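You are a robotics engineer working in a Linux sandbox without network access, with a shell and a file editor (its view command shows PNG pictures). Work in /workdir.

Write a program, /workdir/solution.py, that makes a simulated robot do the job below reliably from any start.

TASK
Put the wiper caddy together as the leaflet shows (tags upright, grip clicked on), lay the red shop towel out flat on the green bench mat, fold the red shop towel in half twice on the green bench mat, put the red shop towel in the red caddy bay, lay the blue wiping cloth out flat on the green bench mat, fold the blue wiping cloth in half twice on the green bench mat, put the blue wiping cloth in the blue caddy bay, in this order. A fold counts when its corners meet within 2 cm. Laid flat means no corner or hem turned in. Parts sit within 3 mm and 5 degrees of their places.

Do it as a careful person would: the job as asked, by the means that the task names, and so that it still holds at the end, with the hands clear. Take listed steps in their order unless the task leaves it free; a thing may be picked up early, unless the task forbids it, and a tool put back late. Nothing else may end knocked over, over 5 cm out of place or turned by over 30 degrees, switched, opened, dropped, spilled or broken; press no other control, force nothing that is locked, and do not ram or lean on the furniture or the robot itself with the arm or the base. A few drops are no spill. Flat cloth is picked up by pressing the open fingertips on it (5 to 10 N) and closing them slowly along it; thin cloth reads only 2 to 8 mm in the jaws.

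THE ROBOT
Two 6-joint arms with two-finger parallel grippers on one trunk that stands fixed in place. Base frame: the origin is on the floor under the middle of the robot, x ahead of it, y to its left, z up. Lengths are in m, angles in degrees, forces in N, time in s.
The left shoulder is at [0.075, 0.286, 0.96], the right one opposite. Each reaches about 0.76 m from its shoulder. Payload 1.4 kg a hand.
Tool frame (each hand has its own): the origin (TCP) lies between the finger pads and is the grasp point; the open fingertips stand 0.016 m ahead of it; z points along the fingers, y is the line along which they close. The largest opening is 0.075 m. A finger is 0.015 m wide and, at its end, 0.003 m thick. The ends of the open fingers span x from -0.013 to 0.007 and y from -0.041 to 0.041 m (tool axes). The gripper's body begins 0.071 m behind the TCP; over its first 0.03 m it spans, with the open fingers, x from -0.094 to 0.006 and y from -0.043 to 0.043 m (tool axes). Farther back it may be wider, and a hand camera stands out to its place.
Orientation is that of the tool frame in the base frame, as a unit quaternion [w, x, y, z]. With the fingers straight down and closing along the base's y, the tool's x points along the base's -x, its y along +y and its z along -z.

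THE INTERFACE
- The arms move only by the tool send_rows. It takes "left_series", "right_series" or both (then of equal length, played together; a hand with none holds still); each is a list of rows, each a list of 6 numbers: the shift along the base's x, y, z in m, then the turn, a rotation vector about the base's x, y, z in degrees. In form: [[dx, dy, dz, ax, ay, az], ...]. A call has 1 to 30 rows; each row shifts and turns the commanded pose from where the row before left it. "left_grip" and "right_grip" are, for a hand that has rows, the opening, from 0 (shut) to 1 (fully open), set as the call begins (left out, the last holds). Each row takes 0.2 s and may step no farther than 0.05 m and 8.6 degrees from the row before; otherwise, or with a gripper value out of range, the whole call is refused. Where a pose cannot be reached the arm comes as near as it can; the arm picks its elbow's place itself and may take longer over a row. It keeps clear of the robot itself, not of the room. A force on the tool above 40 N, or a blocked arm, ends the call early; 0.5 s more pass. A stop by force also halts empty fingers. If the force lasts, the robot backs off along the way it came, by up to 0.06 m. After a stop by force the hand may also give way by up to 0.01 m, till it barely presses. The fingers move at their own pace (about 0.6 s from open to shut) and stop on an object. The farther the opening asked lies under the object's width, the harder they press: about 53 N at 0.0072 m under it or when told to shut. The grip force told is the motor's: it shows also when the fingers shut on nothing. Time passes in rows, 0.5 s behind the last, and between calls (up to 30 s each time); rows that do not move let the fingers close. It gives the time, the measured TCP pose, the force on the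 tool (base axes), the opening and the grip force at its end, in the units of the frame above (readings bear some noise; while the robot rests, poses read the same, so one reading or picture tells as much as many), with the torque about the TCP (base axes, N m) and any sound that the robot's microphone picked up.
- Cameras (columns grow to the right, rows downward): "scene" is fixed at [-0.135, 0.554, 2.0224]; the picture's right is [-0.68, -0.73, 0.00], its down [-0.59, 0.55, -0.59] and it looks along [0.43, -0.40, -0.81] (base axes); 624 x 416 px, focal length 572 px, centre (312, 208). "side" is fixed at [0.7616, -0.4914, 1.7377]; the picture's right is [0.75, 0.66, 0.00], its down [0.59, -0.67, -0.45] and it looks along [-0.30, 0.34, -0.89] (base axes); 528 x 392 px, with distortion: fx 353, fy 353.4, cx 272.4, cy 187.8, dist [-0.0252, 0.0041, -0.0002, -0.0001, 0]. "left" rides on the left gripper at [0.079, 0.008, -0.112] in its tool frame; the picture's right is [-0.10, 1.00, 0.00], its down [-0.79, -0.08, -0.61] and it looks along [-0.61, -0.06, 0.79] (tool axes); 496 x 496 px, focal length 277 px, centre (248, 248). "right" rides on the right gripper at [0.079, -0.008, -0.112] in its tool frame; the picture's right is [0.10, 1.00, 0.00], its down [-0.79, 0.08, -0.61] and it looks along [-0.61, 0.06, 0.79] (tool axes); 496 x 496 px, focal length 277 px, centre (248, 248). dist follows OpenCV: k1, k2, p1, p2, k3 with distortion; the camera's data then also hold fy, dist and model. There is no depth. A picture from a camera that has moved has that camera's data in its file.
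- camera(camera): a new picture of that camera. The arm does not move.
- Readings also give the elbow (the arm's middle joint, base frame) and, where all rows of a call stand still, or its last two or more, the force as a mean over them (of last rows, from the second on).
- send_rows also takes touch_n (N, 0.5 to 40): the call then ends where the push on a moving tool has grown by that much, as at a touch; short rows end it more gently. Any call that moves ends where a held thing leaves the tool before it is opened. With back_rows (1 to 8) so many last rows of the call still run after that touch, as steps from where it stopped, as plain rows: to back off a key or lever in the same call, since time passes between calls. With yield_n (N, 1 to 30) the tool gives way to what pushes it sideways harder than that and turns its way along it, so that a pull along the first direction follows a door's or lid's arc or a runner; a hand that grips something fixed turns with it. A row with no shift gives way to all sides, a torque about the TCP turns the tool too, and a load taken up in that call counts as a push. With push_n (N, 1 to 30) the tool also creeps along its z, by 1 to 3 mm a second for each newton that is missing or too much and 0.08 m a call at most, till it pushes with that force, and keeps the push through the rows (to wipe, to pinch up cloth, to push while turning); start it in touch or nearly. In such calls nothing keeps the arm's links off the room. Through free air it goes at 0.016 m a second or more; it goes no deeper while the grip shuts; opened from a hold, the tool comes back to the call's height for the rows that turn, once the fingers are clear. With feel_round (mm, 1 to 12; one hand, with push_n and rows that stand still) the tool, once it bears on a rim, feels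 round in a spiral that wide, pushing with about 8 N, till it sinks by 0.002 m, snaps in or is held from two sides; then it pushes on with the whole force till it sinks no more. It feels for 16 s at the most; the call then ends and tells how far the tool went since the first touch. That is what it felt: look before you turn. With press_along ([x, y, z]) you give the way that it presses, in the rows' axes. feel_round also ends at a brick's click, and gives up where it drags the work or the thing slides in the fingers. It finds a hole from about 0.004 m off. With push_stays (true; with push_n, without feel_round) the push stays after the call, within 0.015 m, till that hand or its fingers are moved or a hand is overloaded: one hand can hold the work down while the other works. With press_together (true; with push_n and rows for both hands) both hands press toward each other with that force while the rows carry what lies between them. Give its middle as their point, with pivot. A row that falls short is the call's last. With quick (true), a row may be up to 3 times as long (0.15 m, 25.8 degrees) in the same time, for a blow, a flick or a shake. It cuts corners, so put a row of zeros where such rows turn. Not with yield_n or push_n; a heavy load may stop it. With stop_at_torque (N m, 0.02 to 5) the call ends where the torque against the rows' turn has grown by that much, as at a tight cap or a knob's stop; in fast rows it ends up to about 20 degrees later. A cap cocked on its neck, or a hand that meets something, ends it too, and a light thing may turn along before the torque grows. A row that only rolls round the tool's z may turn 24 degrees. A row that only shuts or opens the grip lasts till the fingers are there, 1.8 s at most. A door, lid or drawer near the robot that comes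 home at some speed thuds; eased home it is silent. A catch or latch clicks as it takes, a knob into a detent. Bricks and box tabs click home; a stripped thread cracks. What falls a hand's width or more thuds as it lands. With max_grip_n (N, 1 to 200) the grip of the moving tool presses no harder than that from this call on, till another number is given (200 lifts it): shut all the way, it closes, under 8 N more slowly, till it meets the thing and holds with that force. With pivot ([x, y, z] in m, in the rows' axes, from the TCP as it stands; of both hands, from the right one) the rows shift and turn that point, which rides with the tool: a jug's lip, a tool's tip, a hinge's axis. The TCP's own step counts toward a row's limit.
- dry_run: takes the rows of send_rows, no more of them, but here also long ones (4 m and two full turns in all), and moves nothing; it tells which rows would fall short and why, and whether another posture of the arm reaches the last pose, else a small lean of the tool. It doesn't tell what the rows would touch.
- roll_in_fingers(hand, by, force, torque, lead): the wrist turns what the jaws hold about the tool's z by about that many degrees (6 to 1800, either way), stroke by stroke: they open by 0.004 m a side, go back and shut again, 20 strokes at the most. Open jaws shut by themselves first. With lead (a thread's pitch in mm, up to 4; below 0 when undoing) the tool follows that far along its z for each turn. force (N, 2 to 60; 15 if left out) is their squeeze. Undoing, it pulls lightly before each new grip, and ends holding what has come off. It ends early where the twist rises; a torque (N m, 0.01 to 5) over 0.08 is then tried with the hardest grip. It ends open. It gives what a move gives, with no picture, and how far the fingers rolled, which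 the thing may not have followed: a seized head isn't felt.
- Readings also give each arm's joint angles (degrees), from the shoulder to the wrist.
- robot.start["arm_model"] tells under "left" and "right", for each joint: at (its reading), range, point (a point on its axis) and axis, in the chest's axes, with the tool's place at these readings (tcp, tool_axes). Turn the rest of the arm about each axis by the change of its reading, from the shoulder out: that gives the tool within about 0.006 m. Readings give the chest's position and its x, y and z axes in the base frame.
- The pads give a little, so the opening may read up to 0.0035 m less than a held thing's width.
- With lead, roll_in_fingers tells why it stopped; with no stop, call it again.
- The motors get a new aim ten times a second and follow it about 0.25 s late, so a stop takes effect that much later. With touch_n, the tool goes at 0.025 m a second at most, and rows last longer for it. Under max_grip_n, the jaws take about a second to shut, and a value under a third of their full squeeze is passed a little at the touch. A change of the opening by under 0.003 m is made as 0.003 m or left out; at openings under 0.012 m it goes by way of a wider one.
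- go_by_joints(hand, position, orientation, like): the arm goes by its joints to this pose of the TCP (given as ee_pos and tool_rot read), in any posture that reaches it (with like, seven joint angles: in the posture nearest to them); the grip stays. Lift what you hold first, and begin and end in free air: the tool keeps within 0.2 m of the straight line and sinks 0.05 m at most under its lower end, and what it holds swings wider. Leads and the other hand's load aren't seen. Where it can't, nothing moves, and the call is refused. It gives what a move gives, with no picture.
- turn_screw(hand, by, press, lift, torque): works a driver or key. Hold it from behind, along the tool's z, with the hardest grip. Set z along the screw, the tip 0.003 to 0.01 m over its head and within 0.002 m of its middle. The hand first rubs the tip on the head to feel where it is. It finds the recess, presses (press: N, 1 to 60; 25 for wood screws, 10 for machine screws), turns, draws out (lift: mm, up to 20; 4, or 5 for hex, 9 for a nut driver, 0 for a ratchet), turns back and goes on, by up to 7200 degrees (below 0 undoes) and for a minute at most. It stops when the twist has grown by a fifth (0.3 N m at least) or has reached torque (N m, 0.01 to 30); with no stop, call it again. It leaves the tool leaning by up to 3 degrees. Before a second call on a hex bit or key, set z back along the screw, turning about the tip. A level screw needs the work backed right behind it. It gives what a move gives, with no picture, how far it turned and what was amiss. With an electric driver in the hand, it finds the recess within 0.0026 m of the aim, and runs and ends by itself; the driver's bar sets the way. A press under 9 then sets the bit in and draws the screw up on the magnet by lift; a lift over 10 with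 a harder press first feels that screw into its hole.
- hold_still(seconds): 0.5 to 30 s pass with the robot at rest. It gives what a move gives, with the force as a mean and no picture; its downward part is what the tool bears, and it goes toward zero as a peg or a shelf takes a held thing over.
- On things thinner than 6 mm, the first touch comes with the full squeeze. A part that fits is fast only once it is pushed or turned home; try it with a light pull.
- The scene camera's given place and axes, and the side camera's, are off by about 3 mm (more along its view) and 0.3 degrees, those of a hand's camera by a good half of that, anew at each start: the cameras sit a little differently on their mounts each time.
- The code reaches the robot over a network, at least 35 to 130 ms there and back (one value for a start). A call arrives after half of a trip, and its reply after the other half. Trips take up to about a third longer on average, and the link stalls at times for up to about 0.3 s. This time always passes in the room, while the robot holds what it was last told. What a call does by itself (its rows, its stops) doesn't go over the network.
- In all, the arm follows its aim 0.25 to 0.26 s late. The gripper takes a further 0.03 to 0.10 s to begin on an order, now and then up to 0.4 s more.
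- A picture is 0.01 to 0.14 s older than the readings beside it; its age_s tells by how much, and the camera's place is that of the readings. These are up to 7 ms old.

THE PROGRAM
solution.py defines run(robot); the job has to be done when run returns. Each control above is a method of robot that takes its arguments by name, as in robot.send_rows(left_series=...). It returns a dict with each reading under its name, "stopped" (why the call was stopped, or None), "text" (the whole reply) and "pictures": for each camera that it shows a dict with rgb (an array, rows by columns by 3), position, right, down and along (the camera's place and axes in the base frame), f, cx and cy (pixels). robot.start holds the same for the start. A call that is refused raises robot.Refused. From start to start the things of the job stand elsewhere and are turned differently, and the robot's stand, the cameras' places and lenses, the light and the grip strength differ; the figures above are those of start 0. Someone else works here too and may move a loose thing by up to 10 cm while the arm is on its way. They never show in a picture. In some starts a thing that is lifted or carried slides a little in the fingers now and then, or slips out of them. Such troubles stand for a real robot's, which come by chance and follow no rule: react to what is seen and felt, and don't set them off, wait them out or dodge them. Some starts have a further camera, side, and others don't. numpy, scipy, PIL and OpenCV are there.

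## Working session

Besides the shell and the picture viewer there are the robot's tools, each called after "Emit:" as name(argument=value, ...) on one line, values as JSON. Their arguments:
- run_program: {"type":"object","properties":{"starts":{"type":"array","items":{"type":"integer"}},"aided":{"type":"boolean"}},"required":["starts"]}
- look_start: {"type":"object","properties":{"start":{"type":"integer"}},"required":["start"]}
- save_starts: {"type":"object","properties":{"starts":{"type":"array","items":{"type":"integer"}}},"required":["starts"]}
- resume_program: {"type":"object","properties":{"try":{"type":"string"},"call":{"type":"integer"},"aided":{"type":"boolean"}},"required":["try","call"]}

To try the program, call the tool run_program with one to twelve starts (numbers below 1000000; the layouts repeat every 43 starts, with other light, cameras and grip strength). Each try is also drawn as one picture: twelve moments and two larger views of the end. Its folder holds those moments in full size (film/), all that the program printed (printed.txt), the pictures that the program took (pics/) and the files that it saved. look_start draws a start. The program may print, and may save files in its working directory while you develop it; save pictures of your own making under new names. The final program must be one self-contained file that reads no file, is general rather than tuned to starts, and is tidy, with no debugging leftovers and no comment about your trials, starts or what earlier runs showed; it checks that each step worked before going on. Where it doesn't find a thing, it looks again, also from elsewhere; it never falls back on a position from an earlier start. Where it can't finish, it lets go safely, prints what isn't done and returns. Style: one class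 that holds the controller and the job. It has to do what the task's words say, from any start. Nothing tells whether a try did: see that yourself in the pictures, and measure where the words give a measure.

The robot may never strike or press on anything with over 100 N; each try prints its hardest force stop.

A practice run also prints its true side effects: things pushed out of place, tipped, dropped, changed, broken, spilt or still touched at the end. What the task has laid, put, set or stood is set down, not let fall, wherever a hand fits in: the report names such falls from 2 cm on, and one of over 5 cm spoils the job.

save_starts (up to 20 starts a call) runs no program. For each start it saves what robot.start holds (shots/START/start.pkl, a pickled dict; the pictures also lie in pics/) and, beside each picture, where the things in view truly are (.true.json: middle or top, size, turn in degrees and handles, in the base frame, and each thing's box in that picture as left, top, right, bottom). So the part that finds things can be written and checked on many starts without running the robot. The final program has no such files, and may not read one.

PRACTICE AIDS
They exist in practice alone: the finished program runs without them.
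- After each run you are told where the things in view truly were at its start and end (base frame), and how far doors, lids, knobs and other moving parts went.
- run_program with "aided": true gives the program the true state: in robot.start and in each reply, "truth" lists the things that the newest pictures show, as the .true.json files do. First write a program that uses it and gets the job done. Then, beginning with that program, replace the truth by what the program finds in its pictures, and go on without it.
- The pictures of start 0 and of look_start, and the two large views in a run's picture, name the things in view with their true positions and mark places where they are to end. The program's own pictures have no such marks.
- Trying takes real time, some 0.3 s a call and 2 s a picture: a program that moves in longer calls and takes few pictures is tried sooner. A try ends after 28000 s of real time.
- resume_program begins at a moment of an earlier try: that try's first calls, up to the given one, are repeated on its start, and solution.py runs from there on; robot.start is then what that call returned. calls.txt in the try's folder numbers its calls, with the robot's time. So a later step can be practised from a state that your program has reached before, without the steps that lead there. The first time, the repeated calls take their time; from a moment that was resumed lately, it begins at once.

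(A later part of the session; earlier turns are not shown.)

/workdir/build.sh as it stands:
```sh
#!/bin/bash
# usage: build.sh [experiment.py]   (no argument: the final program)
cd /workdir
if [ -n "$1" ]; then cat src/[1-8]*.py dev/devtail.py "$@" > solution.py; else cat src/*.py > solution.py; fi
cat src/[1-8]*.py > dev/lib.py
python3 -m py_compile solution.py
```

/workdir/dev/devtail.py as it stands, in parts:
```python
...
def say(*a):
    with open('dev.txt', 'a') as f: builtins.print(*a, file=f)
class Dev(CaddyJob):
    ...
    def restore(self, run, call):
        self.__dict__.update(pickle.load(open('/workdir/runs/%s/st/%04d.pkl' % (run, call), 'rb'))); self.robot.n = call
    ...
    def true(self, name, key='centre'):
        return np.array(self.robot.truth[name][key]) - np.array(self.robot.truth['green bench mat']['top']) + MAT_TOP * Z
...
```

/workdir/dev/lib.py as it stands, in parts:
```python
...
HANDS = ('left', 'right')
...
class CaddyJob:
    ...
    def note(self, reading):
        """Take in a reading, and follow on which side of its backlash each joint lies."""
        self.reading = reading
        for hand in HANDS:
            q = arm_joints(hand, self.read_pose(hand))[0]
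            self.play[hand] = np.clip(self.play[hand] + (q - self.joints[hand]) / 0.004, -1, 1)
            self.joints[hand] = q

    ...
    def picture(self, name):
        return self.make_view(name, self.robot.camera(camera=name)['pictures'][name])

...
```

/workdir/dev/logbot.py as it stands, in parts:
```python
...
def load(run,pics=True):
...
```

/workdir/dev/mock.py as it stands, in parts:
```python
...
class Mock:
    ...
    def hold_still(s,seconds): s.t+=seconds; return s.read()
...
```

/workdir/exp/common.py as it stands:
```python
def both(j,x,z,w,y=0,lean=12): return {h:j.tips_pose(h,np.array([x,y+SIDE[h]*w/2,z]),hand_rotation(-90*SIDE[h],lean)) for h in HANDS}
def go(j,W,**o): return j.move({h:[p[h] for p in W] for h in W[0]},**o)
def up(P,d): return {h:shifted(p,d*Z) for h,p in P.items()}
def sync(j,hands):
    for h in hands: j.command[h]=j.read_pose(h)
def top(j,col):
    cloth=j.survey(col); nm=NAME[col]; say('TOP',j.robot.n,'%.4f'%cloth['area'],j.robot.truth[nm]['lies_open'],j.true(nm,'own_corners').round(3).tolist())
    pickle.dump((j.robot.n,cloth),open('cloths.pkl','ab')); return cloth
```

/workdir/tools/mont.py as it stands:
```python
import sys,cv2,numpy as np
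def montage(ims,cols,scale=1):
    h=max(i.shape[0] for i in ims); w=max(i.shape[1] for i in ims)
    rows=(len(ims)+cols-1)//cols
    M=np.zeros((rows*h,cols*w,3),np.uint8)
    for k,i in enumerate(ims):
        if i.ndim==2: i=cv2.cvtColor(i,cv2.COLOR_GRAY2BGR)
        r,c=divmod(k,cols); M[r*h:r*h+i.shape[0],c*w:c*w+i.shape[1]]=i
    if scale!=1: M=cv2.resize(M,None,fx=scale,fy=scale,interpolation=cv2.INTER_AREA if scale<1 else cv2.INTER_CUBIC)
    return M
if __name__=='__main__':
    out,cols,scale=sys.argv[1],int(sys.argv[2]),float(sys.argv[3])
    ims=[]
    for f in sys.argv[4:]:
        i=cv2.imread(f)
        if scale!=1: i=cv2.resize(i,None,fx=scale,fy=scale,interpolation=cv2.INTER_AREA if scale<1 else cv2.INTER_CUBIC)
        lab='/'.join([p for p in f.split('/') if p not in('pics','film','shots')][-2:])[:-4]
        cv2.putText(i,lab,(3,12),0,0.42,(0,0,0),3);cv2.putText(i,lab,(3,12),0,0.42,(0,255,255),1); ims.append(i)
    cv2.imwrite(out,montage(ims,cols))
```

Emit:
run_program(starts=[0,1,2,3,4,5,6,7,8,9,10,11], aided=true)

```text
start 0: the program ran to its end; ended at 263 s after 168 calls; force stops 0; side effects: none; picture: runs/012_start0/film.png
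truly, at the start (base frame, m): divider middle [0.343, -0.488, 0.788], turned -26.0 degrees; red tag middle [0.505, -0.484, 0.781], turned -14.0 degrees; blue tag middle [0.684, -0.457, 0.781], turned 1.0 degrees; carry grip middle [0.725, -0.234, 0.753], turned 82.0 degrees; red shop towel middle [0.385, 0.367, 0.757], its own corners [[0.421, 0.393, 0.741], [0.484, 0.347, 0.751], [0.322, 0.344, 0.741], [0.343, 0.448, 0.748]], 26% lying open; green bench mat top [0.425, 0.0, 0.742], turned -90.0 degrees; red caddy bay top [0.368, -0.305, 0.744], turned -90.0 degrees; blue wiping cloth middle [0.598, 0.36, 0.759], its own corners [[0.52, 0.364, 0.741], [0.518, 0.301, 0.741], [0.587, 0.279, 0.753], [0.63, 0.467, 0.741]], 23% lying open; blue caddy bay top [0.562, -0.305, 0.744], turned -90.0 degrees; divider stand middle [0.343, -0.488, 0.753], turned -26.0 degrees; first tag stand middle [0.505, -0.484, 0.753], turned -14.0 degrees; wiper caddy middle [0.465, -0.301, 0.765], turned -90.0 degrees
truly, at the end (base frame, m): divider middle [0.343, -0.488, 0.788], turned -26.0 degrees; red tag middle [0.505, -0.484, 0.781], turned -14.0 degrees; blue tag middle [0.684, -0.457, 0.781], turned 1.0 degrees; carry grip middle [0.725, -0.234, 0.753], turned 82.0 degrees; red shop towel middle [0.405, 0.006, 0.745], its own corners [[0.506, 0.109, 0.743], [0.281, 0.127, 0.755], [0.28, -0.136, 0.743], [0.547, -0.117, 0.745]], 86% lying open; green bench mat top [0.425, 0.0, 0.742], turned -90.0 degrees; red caddy bay top [0.368, -0.305, 0.744], turned -90.0 degrees; blue wiping cloth middle [0.598, 0.36, 0.759], its own corners [[0.52, 0.364, 0.741], [0.518, 0.301, 0.741], [0.587, 0.279, 0.753], [0.63, 0.467, 0.741]], 23% lying open; blue caddy bay top [0.562, -0.305,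 0.744], turned -90.0 degrees; wiper caddy middle [0.465, -0.301, 0.765], turned -90.0 degrees

start 1: the program ran to its end; ended at 238 s after 155 calls; force stops 0; side effects: none; picture: runs/012_start1/film.png
truly, at the start (base frame, m): divider middle [0.368, -0.459, 0.788], turned -1.0 degrees; red tag middle [0.524, -0.501, 0.781], turned 30.0 degrees; blue tag middle [0.659, -0.488, 0.781], turned -4.0 degrees; carry grip middle [0.763, -0.277, 0.753], turned 112.0 degrees; red shop towel middle [0.36, 0.344, 0.76], its own corners [[0.394, 0.365, 0.741], [0.454, 0.318, 0.752], [0.294, 0.315, 0.741], [0.316, 0.417, 0.741]], 24% lying open; green bench mat top [0.425, 0.0, 0.742], turned -90.0 degrees; red caddy bay top [0.368, -0.305, 0.744], turned -90.0 degrees; blue wiping cloth middle [0.564, 0.319, 0.759], its own corners [[0.501, 0.311, 0.741], [0.533, 0.231, 0.744], [0.567, 0.224, 0.75], [0.559, 0.442, 0.741]], 22% lying open; blue caddy bay top [0.562, -0.305, 0.744], turned -90.0 degrees; divider stand middle [0.368, -0.459, 0.753], turned -1.0 degrees; first tag stand middle [0.524, -0.501, 0.753], turned 30.0 degrees; wiper caddy middle [0.465, -0.301, 0.765], turned -90.0 degrees
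truly, at the end (base frame, m): divider middle [0.368, -0.459, 0.788], turned -1.0 degrees; red tag middle [0.524, -0.501, 0.781], turned 30.0 degrees; blue tag middle [0.659, -0.488, 0.781], turned -4.0 degrees; carry grip middle [0.763, -0.277, 0.753], turned 112.0 degrees; red shop towel middle [0.36, 0.344, 0.76], its own corners [[0.394, 0.365, 0.741], [0.454, 0.318, 0.752], [0.294, 0.315, 0.741], [0.316, 0.417, 0.741]], 24% lying open; green bench mat top [0.425, 0.0, 0.742], turned -90.0 degrees; red caddy bay top [0.368, -0.305, 0.744], turned -90.0 degrees; blue wiping cloth middle [0.392, -0.033, 0.745], its own corners [[0.497, 0.091, 0.743], [0.505, -0.141, 0.743], [0.25, -0.156, 0.741], [0.272, 0.112, 0.743]], 91% lying open; blue caddy bay top [0.562, -0.305, 0.744], turned -90.0 degrees; wiper caddy middle [0.465, -0.301, 0.765], turned -90.0 degrees

start 2: the program ran to its end; ended at 242 s after 152 calls; force stops 0; side effects: none; picture: runs/012_start2/film.png
truly, at the start (base frame, m): divider middle [0.369, -0.472, 0.788], turned 8.0 degrees; red tag middle [0.52, -0.451, 0.781], turned -5.0 degrees; blue tag middle [0.63, -0.497, 0.781], turned -30.0 degrees; carry grip middle [0.631, -0.025, 0.753], turned 78.0 degrees; red shop towel middle [0.363, 0.287, 0.758], its own corners [[0.396, 0.308, 0.741], [0.455, 0.256, 0.748], [0.286, 0.293, 0.741], [0.32, 0.357, 0.741]], 25% lying open; green bench mat top [0.425, 0.0, 0.742], turned -90.0 degrees; red caddy bay top [0.368, -0.305, 0.744], turned -90.0 degrees; blue wiping cloth middle [0.584, 0.342, 0.76], its own corners [[0.513, 0.322, 0.741], [0.56, 0.25, 0.741], [0.622, 0.306, 0.78], [0.595, 0.464, 0.741]], 24% lying open; blue caddy bay top [0.562, -0.305,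 0.744], turned -90.0 degrees; divider stand middle [0.369, -0.472, 0.753], turned 8.0 degrees; wiper caddy middle [0.465, -0.301, 0.765], turned -90.0 degrees; first tag stand middle [0.52, -0.451, 0.753], turned -5.0 degrees; second tag stand middle [0.63, -0.497, 0.753], turned -30.0 degrees
truly, at the end (base frame, m): divider middle [0.369, -0.472, 0.788], turned 8.0 degrees; red tag middle [0.52, -0.451, 0.781], turned -5.0 degrees; blue tag middle [0.63, -0.497, 0.781], turned -30.0 degrees; carry grip middle [0.631, -0.025, 0.753], turned 78.0 degrees; red shop towel middle [0.42, -0.016, 0.751], its own corners [[0.524, -0.16, 0.743], [0.384, -0.055, 0.756], [0.264, 0.076, 0.748], [0.501, 0.106, 0.743]], 56% lying open; green bench mat top [0.425, 0.0, 0.742], turned -90.0 degrees; red caddy bay top [0.368, -0.305, 0.744], turned -90.0 degrees; blue wiping cloth middle [0.584, 0.342, 0.76], its own corners [[0.513, 0.322, 0.741], [0.56, 0.25, 0.741], [0.622, 0.306, 0.78], [0.595, 0.464, 0.741]], 24% lying open; blue caddy bay top [0.562, -0.305, 0.744], turned -90.0 degrees; wiper caddy middle [0.465, -0.301, 0.765], turned -90.0 degrees

start 3: the program ran to its end; ended at 270 s after 167 calls; force stops 0; side effects: none; picture: runs/012_start3/film.png
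truly, at the start (base frame, m): divider middle [0.36, -0.461, 0.788], turned -4.0 degrees; red tag middle [0.521, -0.457, 0.781], turned -16.0 degrees; blue tag middle [0.749, -0.404, 0.781], turned 30.0 degrees; carry grip middle [0.669, -0.062, 0.753], turned 90.0 degrees; red shop towel middle [0.381, 0.362, 0.757], its own corners [[0.43, 0.372, 0.741], [0.438, 0.295, 0.744], [0.29, 0.392, 0.741], [0.349, 0.449, 0.745]], 25% lying open; green bench mat top [0.425, 0.0, 0.742], turned -90.0 degrees; red caddy bay top [0.368, -0.305, 0.744], turned -90.0 degrees; blue wiping cloth middle [0.616, 0.372, 0.757], its own corners [[0.545, 0.348, 0.741], [0.612, 0.284, 0.742], [0.605, 0.264, 0.768], [0.583, 0.48, 0.741]], 23% lying open; blue caddy bay top [0.562, -0.305, 0.744], turned -90.0 degrees; divider stand middle [0.36, -0.461, 0.753], turned -4.0 degrees; first tag stand middle [0.521, -0.457, 0.753], turned -16.0 degrees; wiper caddy middle [0.465, -0.301, 0.765], turned -90.0 degrees
truly, at the end (base frame, m): divider middle [0.36, -0.461, 0.788], turned -4.0 degrees; red tag middle [0.521, -0.457, 0.781], turned -16.0 degrees; blue tag middle [0.749, -0.404, 0.781], turned 30.0 degrees; carry grip middle [0.669, -0.062, 0.753], turned 90.0 degrees; red shop towel middle [0.381, 0.362, 0.757], its own corners [[0.43, 0.372, 0.741], [0.438, 0.295, 0.744], [0.29, 0.392, 0.741], [0.349, 0.449, 0.745]], 25% lying open; green bench mat top [0.425, 0.0, 0.742], turned -90.0 degrees; red caddy bay top [0.368, -0.305, 0.744], turned -90.0 degrees; blue wiping cloth middle [0.444, 0.017, 0.747], its own corners [[0.333, -0.125, 0.743], [0.324, 0.111, 0.743], [0.545, 0.151, 0.745], [0.596, -0.098, 0.741]], 80% lying open; blue caddy bay top [0.562, -0.305, 0.744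], turned -90.0 degrees; divider stand middle [0.36, -0.461, 0.753], turned -4.0 degrees; wiper caddy middle [0.465, -0.301, 0.765], turned -90.0 degrees; first tag stand middle [0.521, -0.457, 0.753], turned -16.0 degrees; leaflet middle [0.832, -0.051, 0.873], turned -81.0 degrees

start 4: the program ran to its end; ended at 250 s after 164 calls; force stops 0; side effects: none; picture: runs/012_start4/film.png
truly, at the start (base frame, m): divider middle [0.35, -0.518, 0.788], turned 1.0 degrees; red tag middle [0.502, -0.506, 0.781], turned 6.0 degrees; blue tag middle [0.597, -0.519, 0.781], turned -7.0 degrees; carry grip middle [0.625, -0.025, 0.753], turned 124.0 degrees; red shop towel middle [0.358, 0.209, 0.755], its own corners [[0.416, 0.229, 0.741], [0.441, 0.164, 0.759], [0.264, 0.228, 0.741], [0.338, 0.296, 0.742]], 28% lying open; green bench mat top [0.425, -0.05, 0.742], turned -90.0 degrees; red caddy bay top [0.368, -0.355, 0.744], turned -90.0 degrees; blue wiping cloth middle [0.582, 0.223, 0.757], its own corners [[0.513, 0.215, 0.741], [0.555, 0.123, 0.744], [0.568, 0.148, 0.761], [0.57, 0.327, 0.741]], 23% lying open; blue caddy bay top [0.562, -0.355, 0.744], turned -90.0 degrees; divider stand middle [0.35, -0.518, 0.753], turned 1.0 degrees; first tag stand middle [0.502, -0.506, 0.753], turned 6.0 degrees; wiper caddy middle [0.465, -0.351, 0.765], turned -90.0 degrees; second tag stand middle [0.597, -0.519, 0.753], turned -7.0 degrees
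truly, at the end (base frame, m): divider middle [0.35, -0.518, 0.788], turned 1.0 degrees; red tag middle [0.502, -0.506, 0.781], turned 6.0 degrees; blue tag middle [0.597, -0.519, 0.781], turned -7.0 degrees; carry grip middle [0.625, -0.025, 0.753], turned 124.0 degrees; red shop towel middle [0.451, -0.046, 0.745], its own corners [[0.588, -0.18, 0.744], [0.314, -0.183, 0.743], [0.388, 0.08, 0.745], [0.576, 0.094, 0.743]], 90% lying open; green bench mat top [0.425, -0.05, 0.742], turned -90.0 degrees; red caddy bay top [0.368, -0.355, 0.744], turned -90.0 degrees; blue wiping cloth middle [0.582, 0.223, 0.757], its own corners [[0.513, 0.215, 0.741], [0.555, 0.123, 0.744], [0.568, 0.148, 0.761], [0.57, 0.327, 0.741]], 23% lying open; blue caddy bay top [0.562, -0.355, 0.744], turned -90.0 degrees; divider stand middle [0.35, -0.518, 0.753], turned 1.0 degrees; wiper caddy middle [0.465, -0.351, 0.765], turned -90.0 degrees; first tag stand middle [0.502, -0.506, 0.753], turned 6.0 degrees; second tag stand middle [0.597, -0.519, 0.753], turned -7.0 degrees; leaflet middle [0.83, -0.152, 0.873], turned -93.0 degrees

start 5: the program ran to its end; ended at 258 s after 168 calls; force stops 0; side effects: none; picture: runs/012_start5/film.png
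truly, at the start (base frame, m): divider middle [0.345, -0.498, 0.788], turned -18.0 degrees; red tag middle [0.503, -0.491, 0.781], turned 26.0 degrees; blue tag middle [0.649, -0.48, 0.781], turned 24.0 degrees; carry grip middle [0.64, -0.113, 0.753], turned -71.0 degrees; red shop towel middle [0.369, 0.295, 0.758], its own corners [[0.407, 0.318, 0.741], [0.469, 0.277, 0.746], [0.279, 0.305, 0.741], [0.321, 0.371, 0.741]], 28% lying open; green bench mat top [0.425, 0.0, 0.742], turned -90.0 degrees; red caddy bay top [0.368, -0.305, 0.744], turned -90.0 degrees; blue wiping cloth middle [0.628, 0.333, 0.756], its own corners [[0.552, 0.291, 0.741], [0.594, 0.234, 0.763], [0.634, 0.239, 0.745], [0.624, 0.455, 0.741]], 23% lying open; blue caddy bay top [0.562, -0.305, 0.744], turned -90.0 degrees; divider stand middle [0.345, -0.498, 0.753], turned -18.0 degrees; first tag stand middle [0.503, -0.491, 0.753], turned 26.0 degrees; wiper caddy middle [0.465, -0.301, 0.765], turned -90.0 degrees; second tag stand middle [0.649, -0.48, 0.753], turned 24.0 degrees
truly, at the end (base frame, m): divider middle [0.345, -0.498, 0.788], turned -18.0 degrees; red tag middle [0.503, -0.491, 0.781], turned 26.0 degrees; blue tag middle [0.649, -0.48, 0.781], turned 24.0 degrees; carry grip middle [0.64, -0.113, 0.753], turned -71.0 degrees; red shop towel middle [0.369, 0.295, 0.758], its own corners [[0.407, 0.318, 0.741], [0.469, 0.277, 0.746], [0.279, 0.305, 0.741], [0.321, 0.371, 0.741]], 28% lying open; green bench mat top [0.425, 0.0, 0.742], turned -90.0 degrees; red caddy bay top [0.368, -0.305, 0.744], turned -90.0 degrees; blue wiping cloth middle [0.445, -0.007, 0.747], its own corners [[0.468, 0.149, 0.743], [0.505, -0.103, 0.751], [0.362, -0.168, 0.742], [0.329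, 0.088, 0.743]], 69% lying open; blue caddy bay top [0.562, -0.305, 0.744], turned -90.0 degrees; wiper caddy middle [0.465, -0.301, 0.765], turned -90.0 degrees

start 6: the program ran to its end; ended at 259 s after 171 calls; force stops 0; side effects: none; picture: runs/012_start6/film.png
truly, at the start (base frame, m): divider middle [0.359, -0.489, 0.788], turned -19.0 degrees; red tag middle [0.507, -0.488, 0.781], turned 7.0 degrees; blue tag middle [0.613, -0.479, 0.781], turned -22.0 degrees; carry grip middle [0.608, -0.112, 0.753], turned -93.0 degrees; red shop towel middle [0.386, 0.341, 0.758], its own corners [[0.439, 0.359, 0.741], [0.454, 0.284, 0.741], [0.297, 0.369, 0.741], [0.367, 0.411, 0.742]], 24% lying open; green bench mat top [0.425, 0.0, 0.742], turned -90.0 degrees; red caddy bay top [0.368, -0.305, 0.744], turned -90.0 degrees; blue wiping cloth middle [0.605, 0.383, 0.76], its own corners [[0.539, 0.364, 0.741], [0.589, 0.285, 0.746], [0.627, 0.32, 0.795], [0.579, 0.502, 0.741]], 25% lying open; blue caddy bay top [0.562, -0.305, 0.744], turned -90.0 degrees; divider stand middle [0.359, -0.489, 0.753], turned -19.0 degrees; first tag stand middle [0.507, -0.488, 0.753], turned 7.0 degrees; wiper caddy middle [0.465, -0.301, 0.765], turned -90.0 degrees; second tag stand middle [0.613, -0.479, 0.753], turned -22.0 degrees
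truly, at the end (base frame, m): divider middle [0.359, -0.489, 0.788], turned -19.0 degrees; red tag middle [0.507, -0.488, 0.781], turned 7.0 degrees; blue tag middle [0.613, -0.479, 0.781], turned -22.0 degrees; carry grip middle [0.587, -0.112, 0.753], turned -88.0 degrees; red shop towel middle [0.414, 0.025, 0.745], its own corners [[0.375, -0.146, 0.743], [0.557, -0.066, 0.743], [0.482, 0.192, 0.741], [0.407, 0.114, 0.747]], 71% lying open; green bench mat top [0.425, 0.0, 0.742], turned -90.0 degrees; red caddy bay top [0.368, -0.305, 0.744], turned -90.0 degrees; blue wiping cloth middle [0.605, 0.383, 0.76], its own corners [[0.539, 0.364, 0.741], [0.589, 0.285, 0.746], [0.627, 0.32, 0.795], [0.579, 0.502, 0.741]], 25% lying open; blue caddy bay top [0.562, -0.305, 0.744], turned -90.0 degrees; wiper caddy middle [0.465, -0.301, 0.765], turned -90.0 degrees

start 7: the program ran to its end; ended at 255 s after 168 calls; force stops 0; side effects: none; picture: runs/012_start7/film.png
truly, at the start (base frame, m): divider middle [0.351, -0.49, 0.788], turned 21.0 degrees; red tag middle [0.528, -0.46, 0.781], turned 5.0 degrees; blue tag middle [0.703, -0.456, 0.781], turned 9.0 degrees; carry grip middle [0.621, -0.136, 0.753], turned 57.0 degrees; red shop towel middle [0.363, 0.343, 0.758], its own corners [[0.408, 0.37, 0.741], [0.451, 0.326, 0.757], [0.299, 0.359, 0.741], [0.326, 0.429, 0.741]], 27% lying open; green bench mat top [0.425, 0.0, 0.742], turned -90.0 degrees; red caddy bay top [0.368, -0.305, 0.744], turned -90.0 degrees; blue wiping cloth middle [0.582, 0.264, 0.755], its own corners [[0.496, 0.277, 0.741], [0.548, 0.169, 0.744], [0.567, 0.173, 0.761], [0.603, 0.39, 0.741]], 26% lying open; blue caddy bay top [0.562, -0.305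, 0.744], turned -90.0 degrees; divider stand middle [0.351, -0.49, 0.753], turned 21.0 degrees; wiper caddy middle [0.465, -0.301, 0.765], turned -90.0 degrees; first tag stand middle [0.528, -0.46, 0.753], turned 5.0 degrees
truly, at the end (base frame, m): divider middle [0.351, -0.49, 0.788], turned 21.0 degrees; red tag middle [0.528, -0.46, 0.781], turned 5.0 degrees; blue tag middle [0.703, -0.456, 0.781], turned 9.0 degrees; carry grip middle [0.621, -0.136, 0.753], turned 57.0 degrees; red shop towel middle [0.363, 0.343, 0.758], its own corners [[0.408, 0.37, 0.741], [0.451, 0.326, 0.757], [0.299, 0.359, 0.741], [0.326, 0.429, 0.741]], 27% lying open; green bench mat top [0.425, 0.0, 0.742], turned -90.0 degrees; red caddy bay top [0.368, -0.305, 0.744], turned -90.0 degrees; blue wiping cloth middle [0.416, -0.003, 0.744], its own corners [[0.512, 0.135, 0.743], [0.495, -0.126, 0.744], [0.286, -0.143, 0.743], [0.297, 0.119, 0.743]], 86% lying open; blue caddy bay top [0.562, -0.305, 0.744], turned -90.0 degrees; wiper caddy middle [0.465, -0.301, 0.765], turned -90.0 degrees

start 8: the program ran to its end; ended at 252 s after 162 calls; force stops 0; side effects: none; picture: runs/012_start8/film.png
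truly, at the start (base frame, m): divider middle [0.316, -0.516, 0.788], turned 8.0 degrees; red tag middle [0.477, -0.509, 0.781], turned 0.0 degrees; blue tag middle [0.571, -0.541, 0.781], turned 6.0 degrees; carry grip middle [0.58, -0.158, 0.753], turned 60.0 degrees; red shop towel middle [0.347, 0.328, 0.757], its own corners [[0.381, 0.34, 0.742], [0.442, 0.296, 0.762], [0.252, 0.266, 0.741], [0.276, 0.393, 0.742]], 28% lying open; green bench mat top [0.375, -0.05, 0.742], turned -90.0 degrees; red caddy bay top [0.318, -0.355, 0.744], turned -90.0 degrees; blue wiping cloth middle [0.556, 0.261, 0.759], its own corners [[0.481, 0.242, 0.741], [0.541, 0.163, 0.741], [0.58, 0.223, 0.791], [0.52, 0.379, 0.741]], 25% lying open; blue caddy bay top [0.512, -0.355, 0.744], turned -90.0 degrees; wiper caddy middle [0.415, -0.351, 0.765], turned -90.0 degrees; divider stand middle [0.316, -0.516, 0.753], turned 8.0 degrees; first tag stand middle [0.477, -0.509, 0.753], turned 0.0 degrees; second tag stand middle [0.571, -0.541, 0.753], turned 6.0 degrees
truly, at the end (base frame, m): divider middle [0.316, -0.516, 0.788], turned 8.0 degrees; red tag middle [0.477, -0.509, 0.781], turned 0.0 degrees; blue tag middle [0.571, -0.541, 0.781], turned 6.0 degrees; carry grip middle [0.58, -0.158, 0.753], turned 60.0 degrees; red shop towel middle [0.384, -0.051, 0.745], its own corners [[0.51, -0.186, 0.744], [0.501, 0.089, 0.743], [0.321, 0.083, 0.744], [0.348, -0.186, 0.745]], 79% lying open; green bench mat top [0.375, -0.05, 0.742], turned -90.0 degrees; red caddy bay top [0.318, -0.355, 0.744], turned -90.0 degrees; blue wiping cloth middle [0.556, 0.261, 0.759], its own corners [[0.481, 0.242, 0.741], [0.541, 0.163, 0.741], [0.58, 0.223, 0.791], [0.52, 0.379,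 0.741]], 25% lying open; blue caddy bay top [0.512, -0.355, 0.744], turned -90.0 degrees; wiper caddy middle [0.415, -0.351, 0.765], turned -90.0 degrees

start 9: the program ran to its end; ended at 244 s after 154 calls; force stops 0; side effects: none; picture: runs/012_start9/film.png
truly, at the start (base frame, m): divider middle [0.353, -0.455, 0.788], turned 7.0 degrees; red tag middle [0.507, -0.448, 0.781], turned 0.0 degrees; blue tag middle [0.71, -0.387, 0.781], turned -7.0 degrees; carry grip middle [0.61, -0.111, 0.754], turned 2.0 degrees; red shop towel middle [0.329, 0.327, 0.757], its own corners [[0.377, 0.343, 0.741], [0.405, 0.262, 0.745], [0.245, 0.348, 0.741], [0.301, 0.407, 0.746]], 25% lying open; green bench mat top [0.425, 0.0, 0.742], turned -90.0 degrees; red caddy bay top [0.368, -0.305, 0.744], turned -90.0 degrees; blue wiping cloth middle [0.581, 0.342, 0.757], its own corners [[0.519, 0.285, 0.741], [0.587, 0.246, 0.747], [0.606, 0.244, 0.766], [0.535, 0.442, 0.741]], 24% lying open; blue caddy bay top [0.562, -0.305, 0.744], turned -90.0 degrees; divider stand middle [0.353, -0.455, 0.753], turned 7.0 degrees; first tag stand middle [0.507, -0.448, 0.753], turned 0.0 degrees; wiper caddy middle [0.465, -0.301, 0.765], turned -90.0 degrees
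truly, at the end (base frame, m): divider middle [0.353, -0.455, 0.788], turned 7.0 degrees; red tag middle [0.507, -0.448, 0.781], turned 0.0 degrees; blue tag middle [0.71, -0.387, 0.781], turned -7.0 degrees; carry grip middle [0.61, -0.111, 0.754], turned 2.0 degrees; red shop towel middle [0.329, 0.327, 0.757], its own corners [[0.377, 0.343, 0.741], [0.405, 0.262, 0.745], [0.245, 0.348, 0.741], [0.301, 0.407, 0.746]], 25% lying open; green bench mat top [0.425, 0.0, 0.742], turned -90.0 degrees; red caddy bay top [0.368, -0.305, 0.744], turned -90.0 degrees; blue wiping cloth middle [0.439, 0.021, 0.746], its own corners [[0.542, 0.119, 0.743], [0.585, -0.089, 0.751], [0.372, -0.126, 0.743], [0.323, 0.125, 0.743]], 81% lying open; blue caddy bay top [0.562, -0.305, 0.744], turned -90.0 degrees; divider stand middle [0.353, -0.455, 0.753], turned 7.0 degrees; wiper caddy middle [0.465, -0.301, 0.765], turned -90.0 degrees; first tag stand middle [0.507, -0.448, 0.753], turned 0.0 degrees; leaflet middle [0.82, 0.001, 0.873], turned -87.0 degrees

start 10: the program ran to its end; ended at 237 s after 154 calls; force stops 0; side effects: none; picture: runs/012_start10/film.png
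truly, at the start (base frame, m): divider middle [0.369, -0.473, 0.788], turned -4.0 degrees; red tag middle [0.521, -0.483, 0.781], turned 10.0 degrees; blue tag middle [0.651, -0.459, 0.781], turned -20.0 degrees; carry grip middle [0.608, -0.005, 0.754], turned -132.0 degrees; red shop towel middle [0.348, 0.296, 0.758], its own corners [[0.376, 0.31, 0.741], [0.43, 0.244, 0.752], [0.238, 0.279, 0.741], [0.312, 0.377, 0.748]], 25% lying open; green bench mat top [0.425, 0.0, 0.742], turned -90.0 degrees; red caddy bay top [0.368, -0.305, 0.744], turned -90.0 degrees; blue wiping cloth middle [0.585, 0.351, 0.76], its own corners [[0.514, 0.356, 0.741], [0.52, 0.27, 0.749], [0.584, 0.261, 0.741], [0.601, 0.458, 0.741]], 23% lying open; blue caddy bay top [0.562, -0.305, 0.744], turned -90.0 degrees; divider stand middle [0.369, -0.473, 0.753], turned -4.0 degrees; wiper caddy middle [0.465, -0.301, 0.765], turned -90.0 degrees; first tag stand middle [0.521, -0.483, 0.753], turned 10.0 degrees; second tag stand middle [0.651, -0.459, 0.753], turned -20.0 degrees
truly, at the end (base frame, m): divider middle [0.369, -0.473, 0.788], turned -4.0 degrees; red tag middle [0.521, -0.483, 0.781], turned 10.0 degrees; blue tag middle [0.651, -0.459, 0.781], turned -20.0 degrees; carry grip middle [0.608, -0.005, 0.754], turned -132.0 degrees; red shop towel middle [0.423, -0.013, 0.747], its own corners [[0.362, 0.125, 0.746], [0.555, 0.119, 0.743], [0.535, -0.107, 0.743], [0.324, -0.134, 0.744]], 76% lying open; green bench mat top [0.425, 0.0, 0.742], turned -90.0 degrees; red caddy bay top [0.368, -0.305, 0.744], turned -90.0 degrees; blue wiping cloth middle [0.585, 0.351, 0.76], its own corners [[0.514, 0.356, 0.741], [0.52, 0.27, 0.749], [0.584, 0.261, 0.741], [0.601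, 0.458, 0.741]], 23% lying open; blue caddy bay top [0.562, -0.305, 0.744], turned -90.0 degrees; wiper caddy middle [0.465, -0.301, 0.765], turned -90.0 degrees

start 11: the program ran to its end; ended at 255 s after 167 calls; force stops 0; side effects: none; picture: runs/012_start11/film.png
truly, at the start (base frame, m): divider middle [0.337, -0.658, 0.788], turned -2.0 degrees; red tag middle [0.47, -0.605, 0.781], turned 0.0 degrees; blue tag middle [0.666, -0.546, 0.781], turned 14.0 degrees; carry grip middle [0.558, -0.149, 0.754], turned 38.0 degrees; red shop towel middle [0.29, 0.139, 0.758], its own corners [[0.323, 0.156, 0.741], [0.377, 0.097, 0.752], [0.219, 0.121, 0.741], [0.235, 0.208, 0.741]], 25% lying open; green bench mat top [0.375, -0.15, 0.742], turned -90.0 degrees; red caddy bay top [0.318, -0.455, 0.744], turned -90.0 degrees; blue wiping cloth middle [0.537, 0.19, 0.759], its own corners [[0.464, 0.213, 0.741], [0.496, 0.116, 0.742], [0.506, 0.188, 0.773], [0.559, 0.326, 0.741]], 30% lying open; blue caddy bay top [0.512, -0.455, 0.744], turned -90.0 degrees; divider stand middle [0.337, -0.658, 0.753], turned -2.0 degrees; wiper caddy middle [0.415, -0.451, 0.765], turned -90.0 degrees; first tag stand middle [0.47, -0.605, 0.753], turned 0.0 degrees
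truly, at the end (base frame, m): divider middle [0.337, -0.658, 0.788], turned -2.0 degrees; red tag middle [0.47, -0.605, 0.781], turned 0.0 degrees; blue tag middle [0.666, -0.546, 0.781], turned 14.0 degrees; carry grip middle [0.558, -0.149, 0.754], turned 38.0 degrees; red shop towel middle [0.29, 0.139, 0.758], its own corners [[0.323, 0.156, 0.741], [0.377, 0.097, 0.752], [0.219, 0.121, 0.741], [0.235, 0.208, 0.741]], 25% lying open; green bench mat top [0.375, -0.15, 0.742], turned -90.0 degrees; red caddy bay top [0.318, -0.455, 0.744], turned -90.0 degrees; blue wiping cloth middle [0.374, -0.144, 0.745], its own corners [[0.247, -0.275, 0.746], [0.279, -0.015, 0.743], [0.422, -0.015, 0.743], [0.437, -0.259, 0.747]], 79% lying open; blue caddy bay top [0.512, -0.455, 0.744], turned -90.0 degrees; wiper caddy middle [0.415, -0.451, 0.765], turned -90.0 degrees
```

```bash
cd /workdir; for s in 0 1 2 3 4 5 6 7 8 9 10 11; do grep -E '^(TOP|PINCH|NO PAIR)' runs/012_start$s/dev.txt | awk -v s=$s 'BEGIN{printf "%s: ",s} /^TOP/{printf " %.2f ", $4} /^PINCH/{printf "%s%s",substr($1,6),substr($2,1,1)} END{print ""}'; done; cat runs/012_start*/dev.txt | grep -E '>>|STOP' | sed 's/.*STOP/STOP/' | cut -c1-110 | sed 's/[0-9.]\+/N/g' | sort | uniq -c | sort -rn | head; python3 dev/tops.py 012 0.0025 8 0 1 2 3 4 5
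```

```text
0: 1T 0.39 2T 0.47 2T 0.49 2T 0.57 2T 0.74 2T 0.62 2T 0.63 2T 0.86 
1: 1T 0.25 2T 0.38 2T 0.59 2T 0.52 2F 0.52 2F 0.50 2T 0.92 2F 0.91 
2: 1T 0.34 2T 0.51 2F 0.48 2T 0.53 2F 0.52 2F 0.50 2F 0.47 2T 0.56 
3: 1T 0.31 2T 0.42 2F 0.44 2T 0.43 2T 0.65 2T 0.65 2T 0.74 2T 0.80 
4: 1T 0.22 2T 0.53 2T 0.86 2F 0.85 2T 0.89 2T 0.86 2T 0.92 2T 0.90 
5: 1T 0.38 2T 0.60 2T 0.92 2T 0.87 2T 0.85 2T 0.80 2T 0.73 2T 0.69 
6: 1T 0.35 2T 0.50 2T 0.71 2T 0.92 2T 0.90 2F 0.88 2T 0.85 2T 0.71 
7: 1T 0.35 2F 0.36 2T 0.48 2T 0.90 2T 0.91 2T 0.99 2T 0.90 2T 0.86 
8: 1T 0.27 2T 0.51 2T 0.83 2F 0.81 2T 0.81 2T 0.88 2T 0.90 2T 0.79 
9: 1T 0.37 2F 0.37 2T 0.53 2F 0.51 2T 0.54 2T 0.83 2F 0.81 2F 0.81 
10: 1T 0.20 2T 0.41 2T 0.56 2T 0.63 2T 0.74 2T 0.76 2F 0.76 2F 0.76 
11: 1T 0.30 2T 0.46 2T 0.85 2T 0.86 2T 0.88 2T 0.88 2T 0.87 2T 0.79 
     10 STOP None
      4 STOP stopped in row N (right hand): the held thing left the tool; the commanded pose is now the measured one
      4 STOP stopped in row N (left hand): the held thing left the tool; the commanded pose is now the measured one
      4     >> ['stopped in row N (right hand): the held thing left the tool; the commanded pose is now the measured o
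      3     >> ['stopped in row N (left hand): the held thing left the tool; the commanded pose is now the measured on
      3     >> ["right hand out of reach, approached as far as the arm can: row N (row N: the arm would meet the robot
      3     >> ["left hand out of reach, approached as far as the arm can: row N (row N: the arm would meet the robot'
      2     >> ['right hand out of reach, approached as far as the arm can: row N (row N: the arm would meet the other
      2     >> ['left hand out of reach, approached as far as the arm can: row N (row N: the arm would meet the othe
      1     >> ['stopped in row N (left hand): the held thing left the tool; the commanded pose is now the measured o
```

View /workdir/v/a.png

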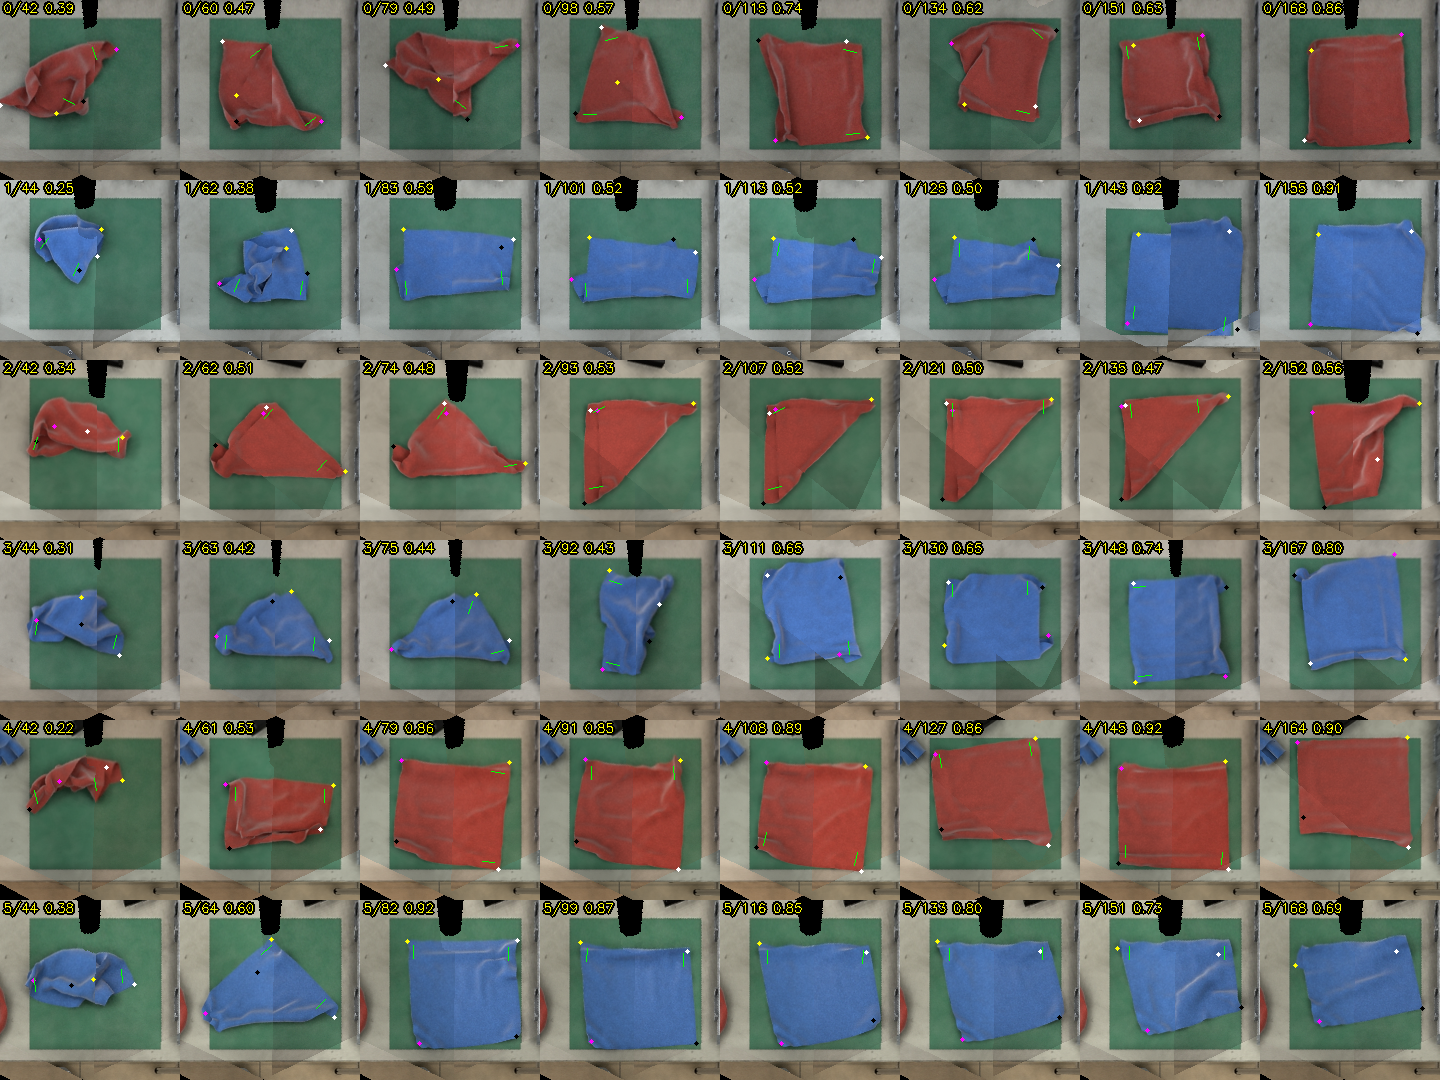

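```bash
cd /workdir && grep -E '^(TOP|PINCH|PAIR|WIDTH|op|VAR|\[\[)' runs/012_start5/dev.txt | cut -c1-200 | sed -n 12,60p; python3 - <<'E'
import sys; sys.path.insert(0,'dev')
from dv import *
L=load('runs/012_start5',False)
for n,name,kw,d,dt in L:
    if 116<=n<=133:
        t={t['name']:t for t in d.get('truth') or []}
        print(n,name,list(d['pictures']),t.get('blue wiping cloth',{}).get('own_corners'))
E
```

```text
TOP 64 0.0437 0.6 [[0.109, 0.008, 0.015], [-0.085, -0.148, 0.004], [0.027, 0.044, 0.005], [-0.077, 0.174, 0.001]]
PAIR 0.21720143877735723 3.1380821533621153 1.0 [(array([0.1139, 0.0133]), 75, [0.248, 0.036000000000000004]), (array([-0.0569, -0.155 ]), 106, [0.028, 0.244])] [array([  -7.,    7.,    0., -136.]), a
PINCH2 True [0.0015, 0.0024]
WIDTH 0.21301301250936217 0.19870717397041723
WIDTH 0.23801301250936216 0.20401686851458048
[[-0.03999999999999998, 0.116, 0.32499999999999996], [-0.021999999999999964, -0.141, 0.33499999999999996], [-0.019999999999999962, -0.137, 0.10199999999999998], [-0.04299999999999998, 0.087, 0.0939999
op [0.0015, 0.0024]
TOP 82 0.0696 0.92 [[0.105, 0.119, 0.005], [0.107, -0.157, 0.009], [-0.133, -0.153, 0.003], [-0.152, 0.09, 0.003]]
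PAIR 0.3611408203704096 1.06046250785087 1.0 [(array([0.1049, 0.1154]), 77, [0.272, 0.24]), (array([ 0.102 , -0.1517]), 101, [0.064, 0.016])] [array([  0.,  -0.,   0., -90.]), array([10.,  0., -0., 90
PINCH2 True [0.002, 0.002]
WIDTH 0.2622471981745252 0.24607907007786475
[[-0.04099999999999998, 0.137, 0.30600000000000005], [-0.03799999999999998, -0.134, 0.2909999999999999], [-0.063, -0.141, 0.09899999999999998], [-0.06, 0.106, 0.09899999999999998]]
op [0.002, 0.002]
TOP 99 0.0676 0.87 [[0.101, 0.136, 0.004], [0.08, -0.13, 0.003], [-0.152, -0.153, 0.003], [-0.146, 0.108, 0.003]]
PAIR 1.4466523768723214 0.6089804973101121 1.0 [(array([0.0979, 0.1323]), 82, [0.092, 0.252]), (array([ 0.0858, -0.1333]), 89, [0.24, 0.22])] [array([  0.,  -0.,   0., -93.]), array([10., -0.,  0., 87
PINCH2 True [0.0022, 0.0036]
WIDTH 0.26911823659587 0.24859614312728218
[[-0.03899999999999998, 0.139, 0.30499999999999994], [-0.03899999999999998, -0.131, 0.30000000000000004], [-0.043999999999999984, -0.162, 0.132], [-0.04899999999999999, 0.075, 0.10199999999999998]]
op [0.0022, 0.0036]
TOP 116 0.0648 0.85 [[0.1, 0.14, 0.003], [0.077, -0.128, 0.003], [-0.093, -0.146, 0.003], [-0.151, 0.085, 0.003]]
PAIR 0.5629607701429874 1.2066115702479299 1.0 [(array([0.0973, 0.1383]), 72, [0.048, 0.252]), (array([ 0.0915, -0.1322]), 104, [0.188, 0.124])] [array([  0.,  -0.,   0., -91.]), array([10., -0.,  0.,
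PINCH2 True [0.0024, 0.0032]
WIDTH 0.26551127332868557 0.24602582783744387
[[-0.03899999999999998, 0.146, 0.31699999999999995], [-0.045999999999999985, -0.115, 0.30600000000000005], [-0.035999999999999976, -0.145, 0.14600000000000002], [-0.043999999999999984, 0.072, 0.115999
op [0.0024, 0.0032]
TOP 133 0.0612 0.8 [[0.103, 0.143, 0.003], [0.08, -0.114, 0.003], [-0.087, -0.161, 0.003], [-0.14, 0.082, 0.003]]
PAIR 0.2650146732824862 1.4199632184613553 1.0 [(array([0.0986, 0.1413]), 61, [0.22, 0.048]), (array([ 0.1002, -0.1294]), 113, [0.18, 0.048])] [array([  0.,  -0.,   0., -90.]), array([10., -0.,  0., 9
PINCH2 True [0.0027, 0.0036]
WIDTH 0.2588213249224679 0.24479337451847588
WIDTH 0.2838213249224679 0.2523609552702089
[[-0.03999999999999998, 0.151, 0.31200000000000006], [-0.04899999999999999, -0.112, 0.30699999999999994], [-0.04899999999999999, -0.159, 0.15900000000000003], [-0.04999999999999999, 0.074, 0.128]]
op [0.0027, 0.0036]
TOP 151 0.0556 0.73 [[0.087, 0.144, 0.003], [0.072, -0.109, 0.003], [-0.061, -0.167, 0.004], [-0.118, 0.069, 0.003]]
PAIR 0.3639079355810757 1.1186342294145204 1.0 [(array([0.1018, 0.1364]), 74, [0.076, 0.02]), (array([ 0.1034, -0.1343]), 106, [0.16, 0.08])] [array([  0.,  -0.,   0., -90.]), array([10., -0.,  0., 90
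PINCH2 True [0.0027, 0.0036]
WIDTH 0.2622229022096617 0.24560371800892716
[[-0.06, 0.151, 0.28200000000000003], [-0.04999999999999999, -0.103, 0.32000000000000006], [-0.04099999999999998, -0.16, 0.17400000000000004], [-0.06, 0.09, 0.14400000000000002]]
op [0.0027, 0.0036]
TOP 168 0.0533 0.69 [[0.043, 0.149, 0.003], [0.08, -0.103, 0.011], [-0.063, -0.168, 0.002], [-0.096, 0.088, 0.003]]
116 camera ['right'] [[0.525, 0.14, 0.743], [0.502, -0.128, 0.743], [0.332, -0.146, 0.743], [0.274, 0.085, 0.743]]
117 send_rows [] [[0.525, 0.14, 0.743], [0.502, -0.128, 0.743], [0.332, -0.146, 0.743], [0.274, 0.085, 0.743]]
118 send_rows [] [[0.524, 0.141, 0.744], [0.5, -0.127, 0.742], [0.332, -0.146, 0.743], [0.274, 0.085, 0.743]]
119 send_rows [] [[0.506, 0.138, 0.751], [0.501, -0.126, 0.743], [0.332, -0.146, 0.743], [0.274, 0.085, 0.743]]
120 send_rows [] [[0.505, 0.141, 0.774], [0.494, -0.119, 0.756], [0.332, -0.146, 0.743], [0.275, 0.085, 0.743]]
121 camera ['left'] [[0.505, 0.141, 0.774], [0.494, -0.119, 0.756], [0.332, -0.146, 0.743], [0.275, 0.085, 0.743]]
122 camera ['right'] [[0.505, 0.141, 0.774], [0.494, -0.119, 0.756], [0.332, -0.146, 0.743], [0.275, 0.085, 0.743]]
123 send_rows [] [[0.388, 0.144, 1.058], [0.381, -0.113, 1.045], [0.407, -0.135, 0.887], [0.377, 0.079, 0.851]]
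124 send_rows [] [[0.386, 0.146, 1.057], [0.379, -0.115, 1.046], [0.389, -0.145, 0.886], [0.381, 0.072, 0.856]]
125 send_rows [] [[0.505, 0.145, 0.755], [0.498, -0.117, 0.743], [0.338, -0.161, 0.743], [0.285, 0.082, 0.743]]
126 send_rows [] [[0.503, 0.147, 0.743], [0.498, -0.116, 0.742], [0.338, -0.161, 0.743], [0.285, 0.082, 0.743]]
127 send_rows [] [[0.52, 0.149, 0.745], [0.501, -0.115, 0.743], [0.338, -0.161, 0.743], [0.285, 0.082, 0.743]]
128 camera ['left'] [[0.52, 0.15, 0.745], [0.501, -0.115, 0.743], [0.338, -0.161, 0.743], [0.285, 0.082, 0.743]]
129 camera ['right'] [[0.52, 0.15, 0.745], [0.501, -0.115, 0.743], [0.338, -0.161, 0.743], [0.285, 0.082, 0.743]]
130 send_rows [] [[0.528, 0.143, 0.743], [0.505, -0.114, 0.743], [0.338, -0.161, 0.743], [0.285, 0.082, 0.743]]
131 send_rows [] [[0.528, 0.143, 0.743], [0.505, -0.114, 0.743], [0.338, -0.161, 0.743], [0.285, 0.082, 0.743]]
132 camera ['left'] [[0.528, 0.143, 0.743], [0.505, -0.114, 0.743], [0.338, -0.161, 0.743], [0.285, 0.082, 0.743]]
133 camera ['right'] [[0.528, 0.143, 0.743], [0.505, -0.114, 0.743], [0.338, -0.161, 0.743], [0.285, 0.082, 0.743]]
```

```bash
cd /workdir && cat > exp/e8.py <<'E'
def C(j,t): say('C',t,j.true(j.nm,'own_corners').round(3).tolist())
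def run(robot):
    j=Dev(robot); j.restore('012_start5',116); j.robot.n=124; sync(j,HANDS)
    for n in j.fixed: j.picture(n)
    for k in range(3):
        j.note(j.robot.hold_still(seconds=2)); C(j,'hold')
    w=0.25
    go(j,[both(j,0,0.32,w)])
    for k in range(2):
        go(j,[both(j,x,0.32,w) for x in (0.07,-0.07,0.07,-0.07,0.07,-0.07,0)],speed=0.36,quick=True); C(j,'shake x')
        for n in j.fixed: j.picture(n)
    for k in range(2):
        go(j,[both(j,0,z,w) for z in (0.4,0.27,0.4,0.27,0.4,0.27,0.32)],speed=0.7,quick=True); C(j,'shake z')
        for n in j.fixed: j.picture(n)
    for k in range(2):
        go(j,[both(j,x,0.32,w) for x in (0.07,-0.07,0.07,-0.07,0.07,-0.07,0)],speed=0.72,quick=True); C(j,'shake x')
        for n in j.fixed: j.picture(n)
    for z in (0.2,0.17,0.12):
        go(j,[both(j,-0.16,0.3,w),both(j,-0.16,0.24,w),both(j,-0.08,z,w),both(j,0.16,z,w),both(j,0.1,0.32,w)],speed=0.1); C(j,'drag')
        for n in j.fixed: j.picture(n)
E
./build.sh exp/common.py exp/e8.py
```

```text
(no output)
```

Emit:
resume_program(try="012_start5", call=124, aided=true)

```text
start 5: the program ran to its end; ended at 253 s after 36 calls; force stops 0; side effects: wp blue is still touched; picture: runs/013_start5/film.png
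truly, at the start (base frame, m): divider middle [0.345, -0.498, 0.788], turned -18.0 degrees; red tag middle [0.503, -0.491, 0.781], turned 26.0 degrees; blue tag middle [0.649, -0.48, 0.781], turned 24.0 degrees; carry grip middle [0.64, -0.113, 0.753], turned -71.0 degrees; red shop towel middle [0.369, 0.295, 0.758], its own corners [[0.407, 0.318, 0.741], [0.469, 0.277, 0.746], [0.279, 0.305, 0.741], [0.321, 0.371, 0.741]], 28% lying open; green bench mat top [0.425, 0.0, 0.742], turned -90.0 degrees; red caddy bay top [0.368, -0.305, 0.744], turned -90.0 degrees; blue wiping cloth middle [0.628, 0.333, 0.756], its own corners [[0.552, 0.291, 0.741], [0.594, 0.234, 0.763], [0.634, 0.239, 0.745], [0.624, 0.455, 0.741]], 23% lying open; blue caddy bay top [0.562, -0.305, 0.744], turned -90.0 degrees; divider stand middle [0.345, -0.498, 0.753], turned -18.0 degrees; first tag stand middle [0.503, -0.491, 0.753], turned 26.0 degrees; wiper caddy middle [0.465, -0.301, 0.765], turned -90.0 degrees; second tag stand middle [0.649, -0.48, 0.753], turned 24.0 degrees
truly, at the end (base frame, m): divider middle [0.345, -0.498, 0.788], turned -18.0 degrees; red tag middle [0.503, -0.491, 0.781], turned 26.0 degrees; blue tag middle [0.649, -0.48, 0.781], turned 24.0 degrees; carry grip middle [0.64, -0.113, 0.753], turned -71.0 degrees; red shop towel middle [0.369, 0.295, 0.758], its own corners [[0.407, 0.318, 0.741], [0.469, 0.277, 0.746], [0.279, 0.305, 0.741], [0.321, 0.371, 0.741]], 28% lying open; green bench mat top [0.425, 0.0, 0.742], turned -90.0 degrees; red caddy bay top [0.368, -0.305, 0.744], turned -90.0 degrees; blue wiping cloth middle [0.517, -0.015, 0.99], its own corners [[0.53, 0.145, 1.051], [0.534, -0.109, 1.041], [0.55, -0.143, 0.885], [0.54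, 0.078, 0.86]], 11% lying open; blue caddy bay top [0.562, -0.305, 0.744], turned -90.0 degrees; wiper caddy middle [0.465, -0.301, 0.765], turned -90.0 degrees; leaflet middle [0.796, 0.03, 0.873], turned -93.0 degrees
```

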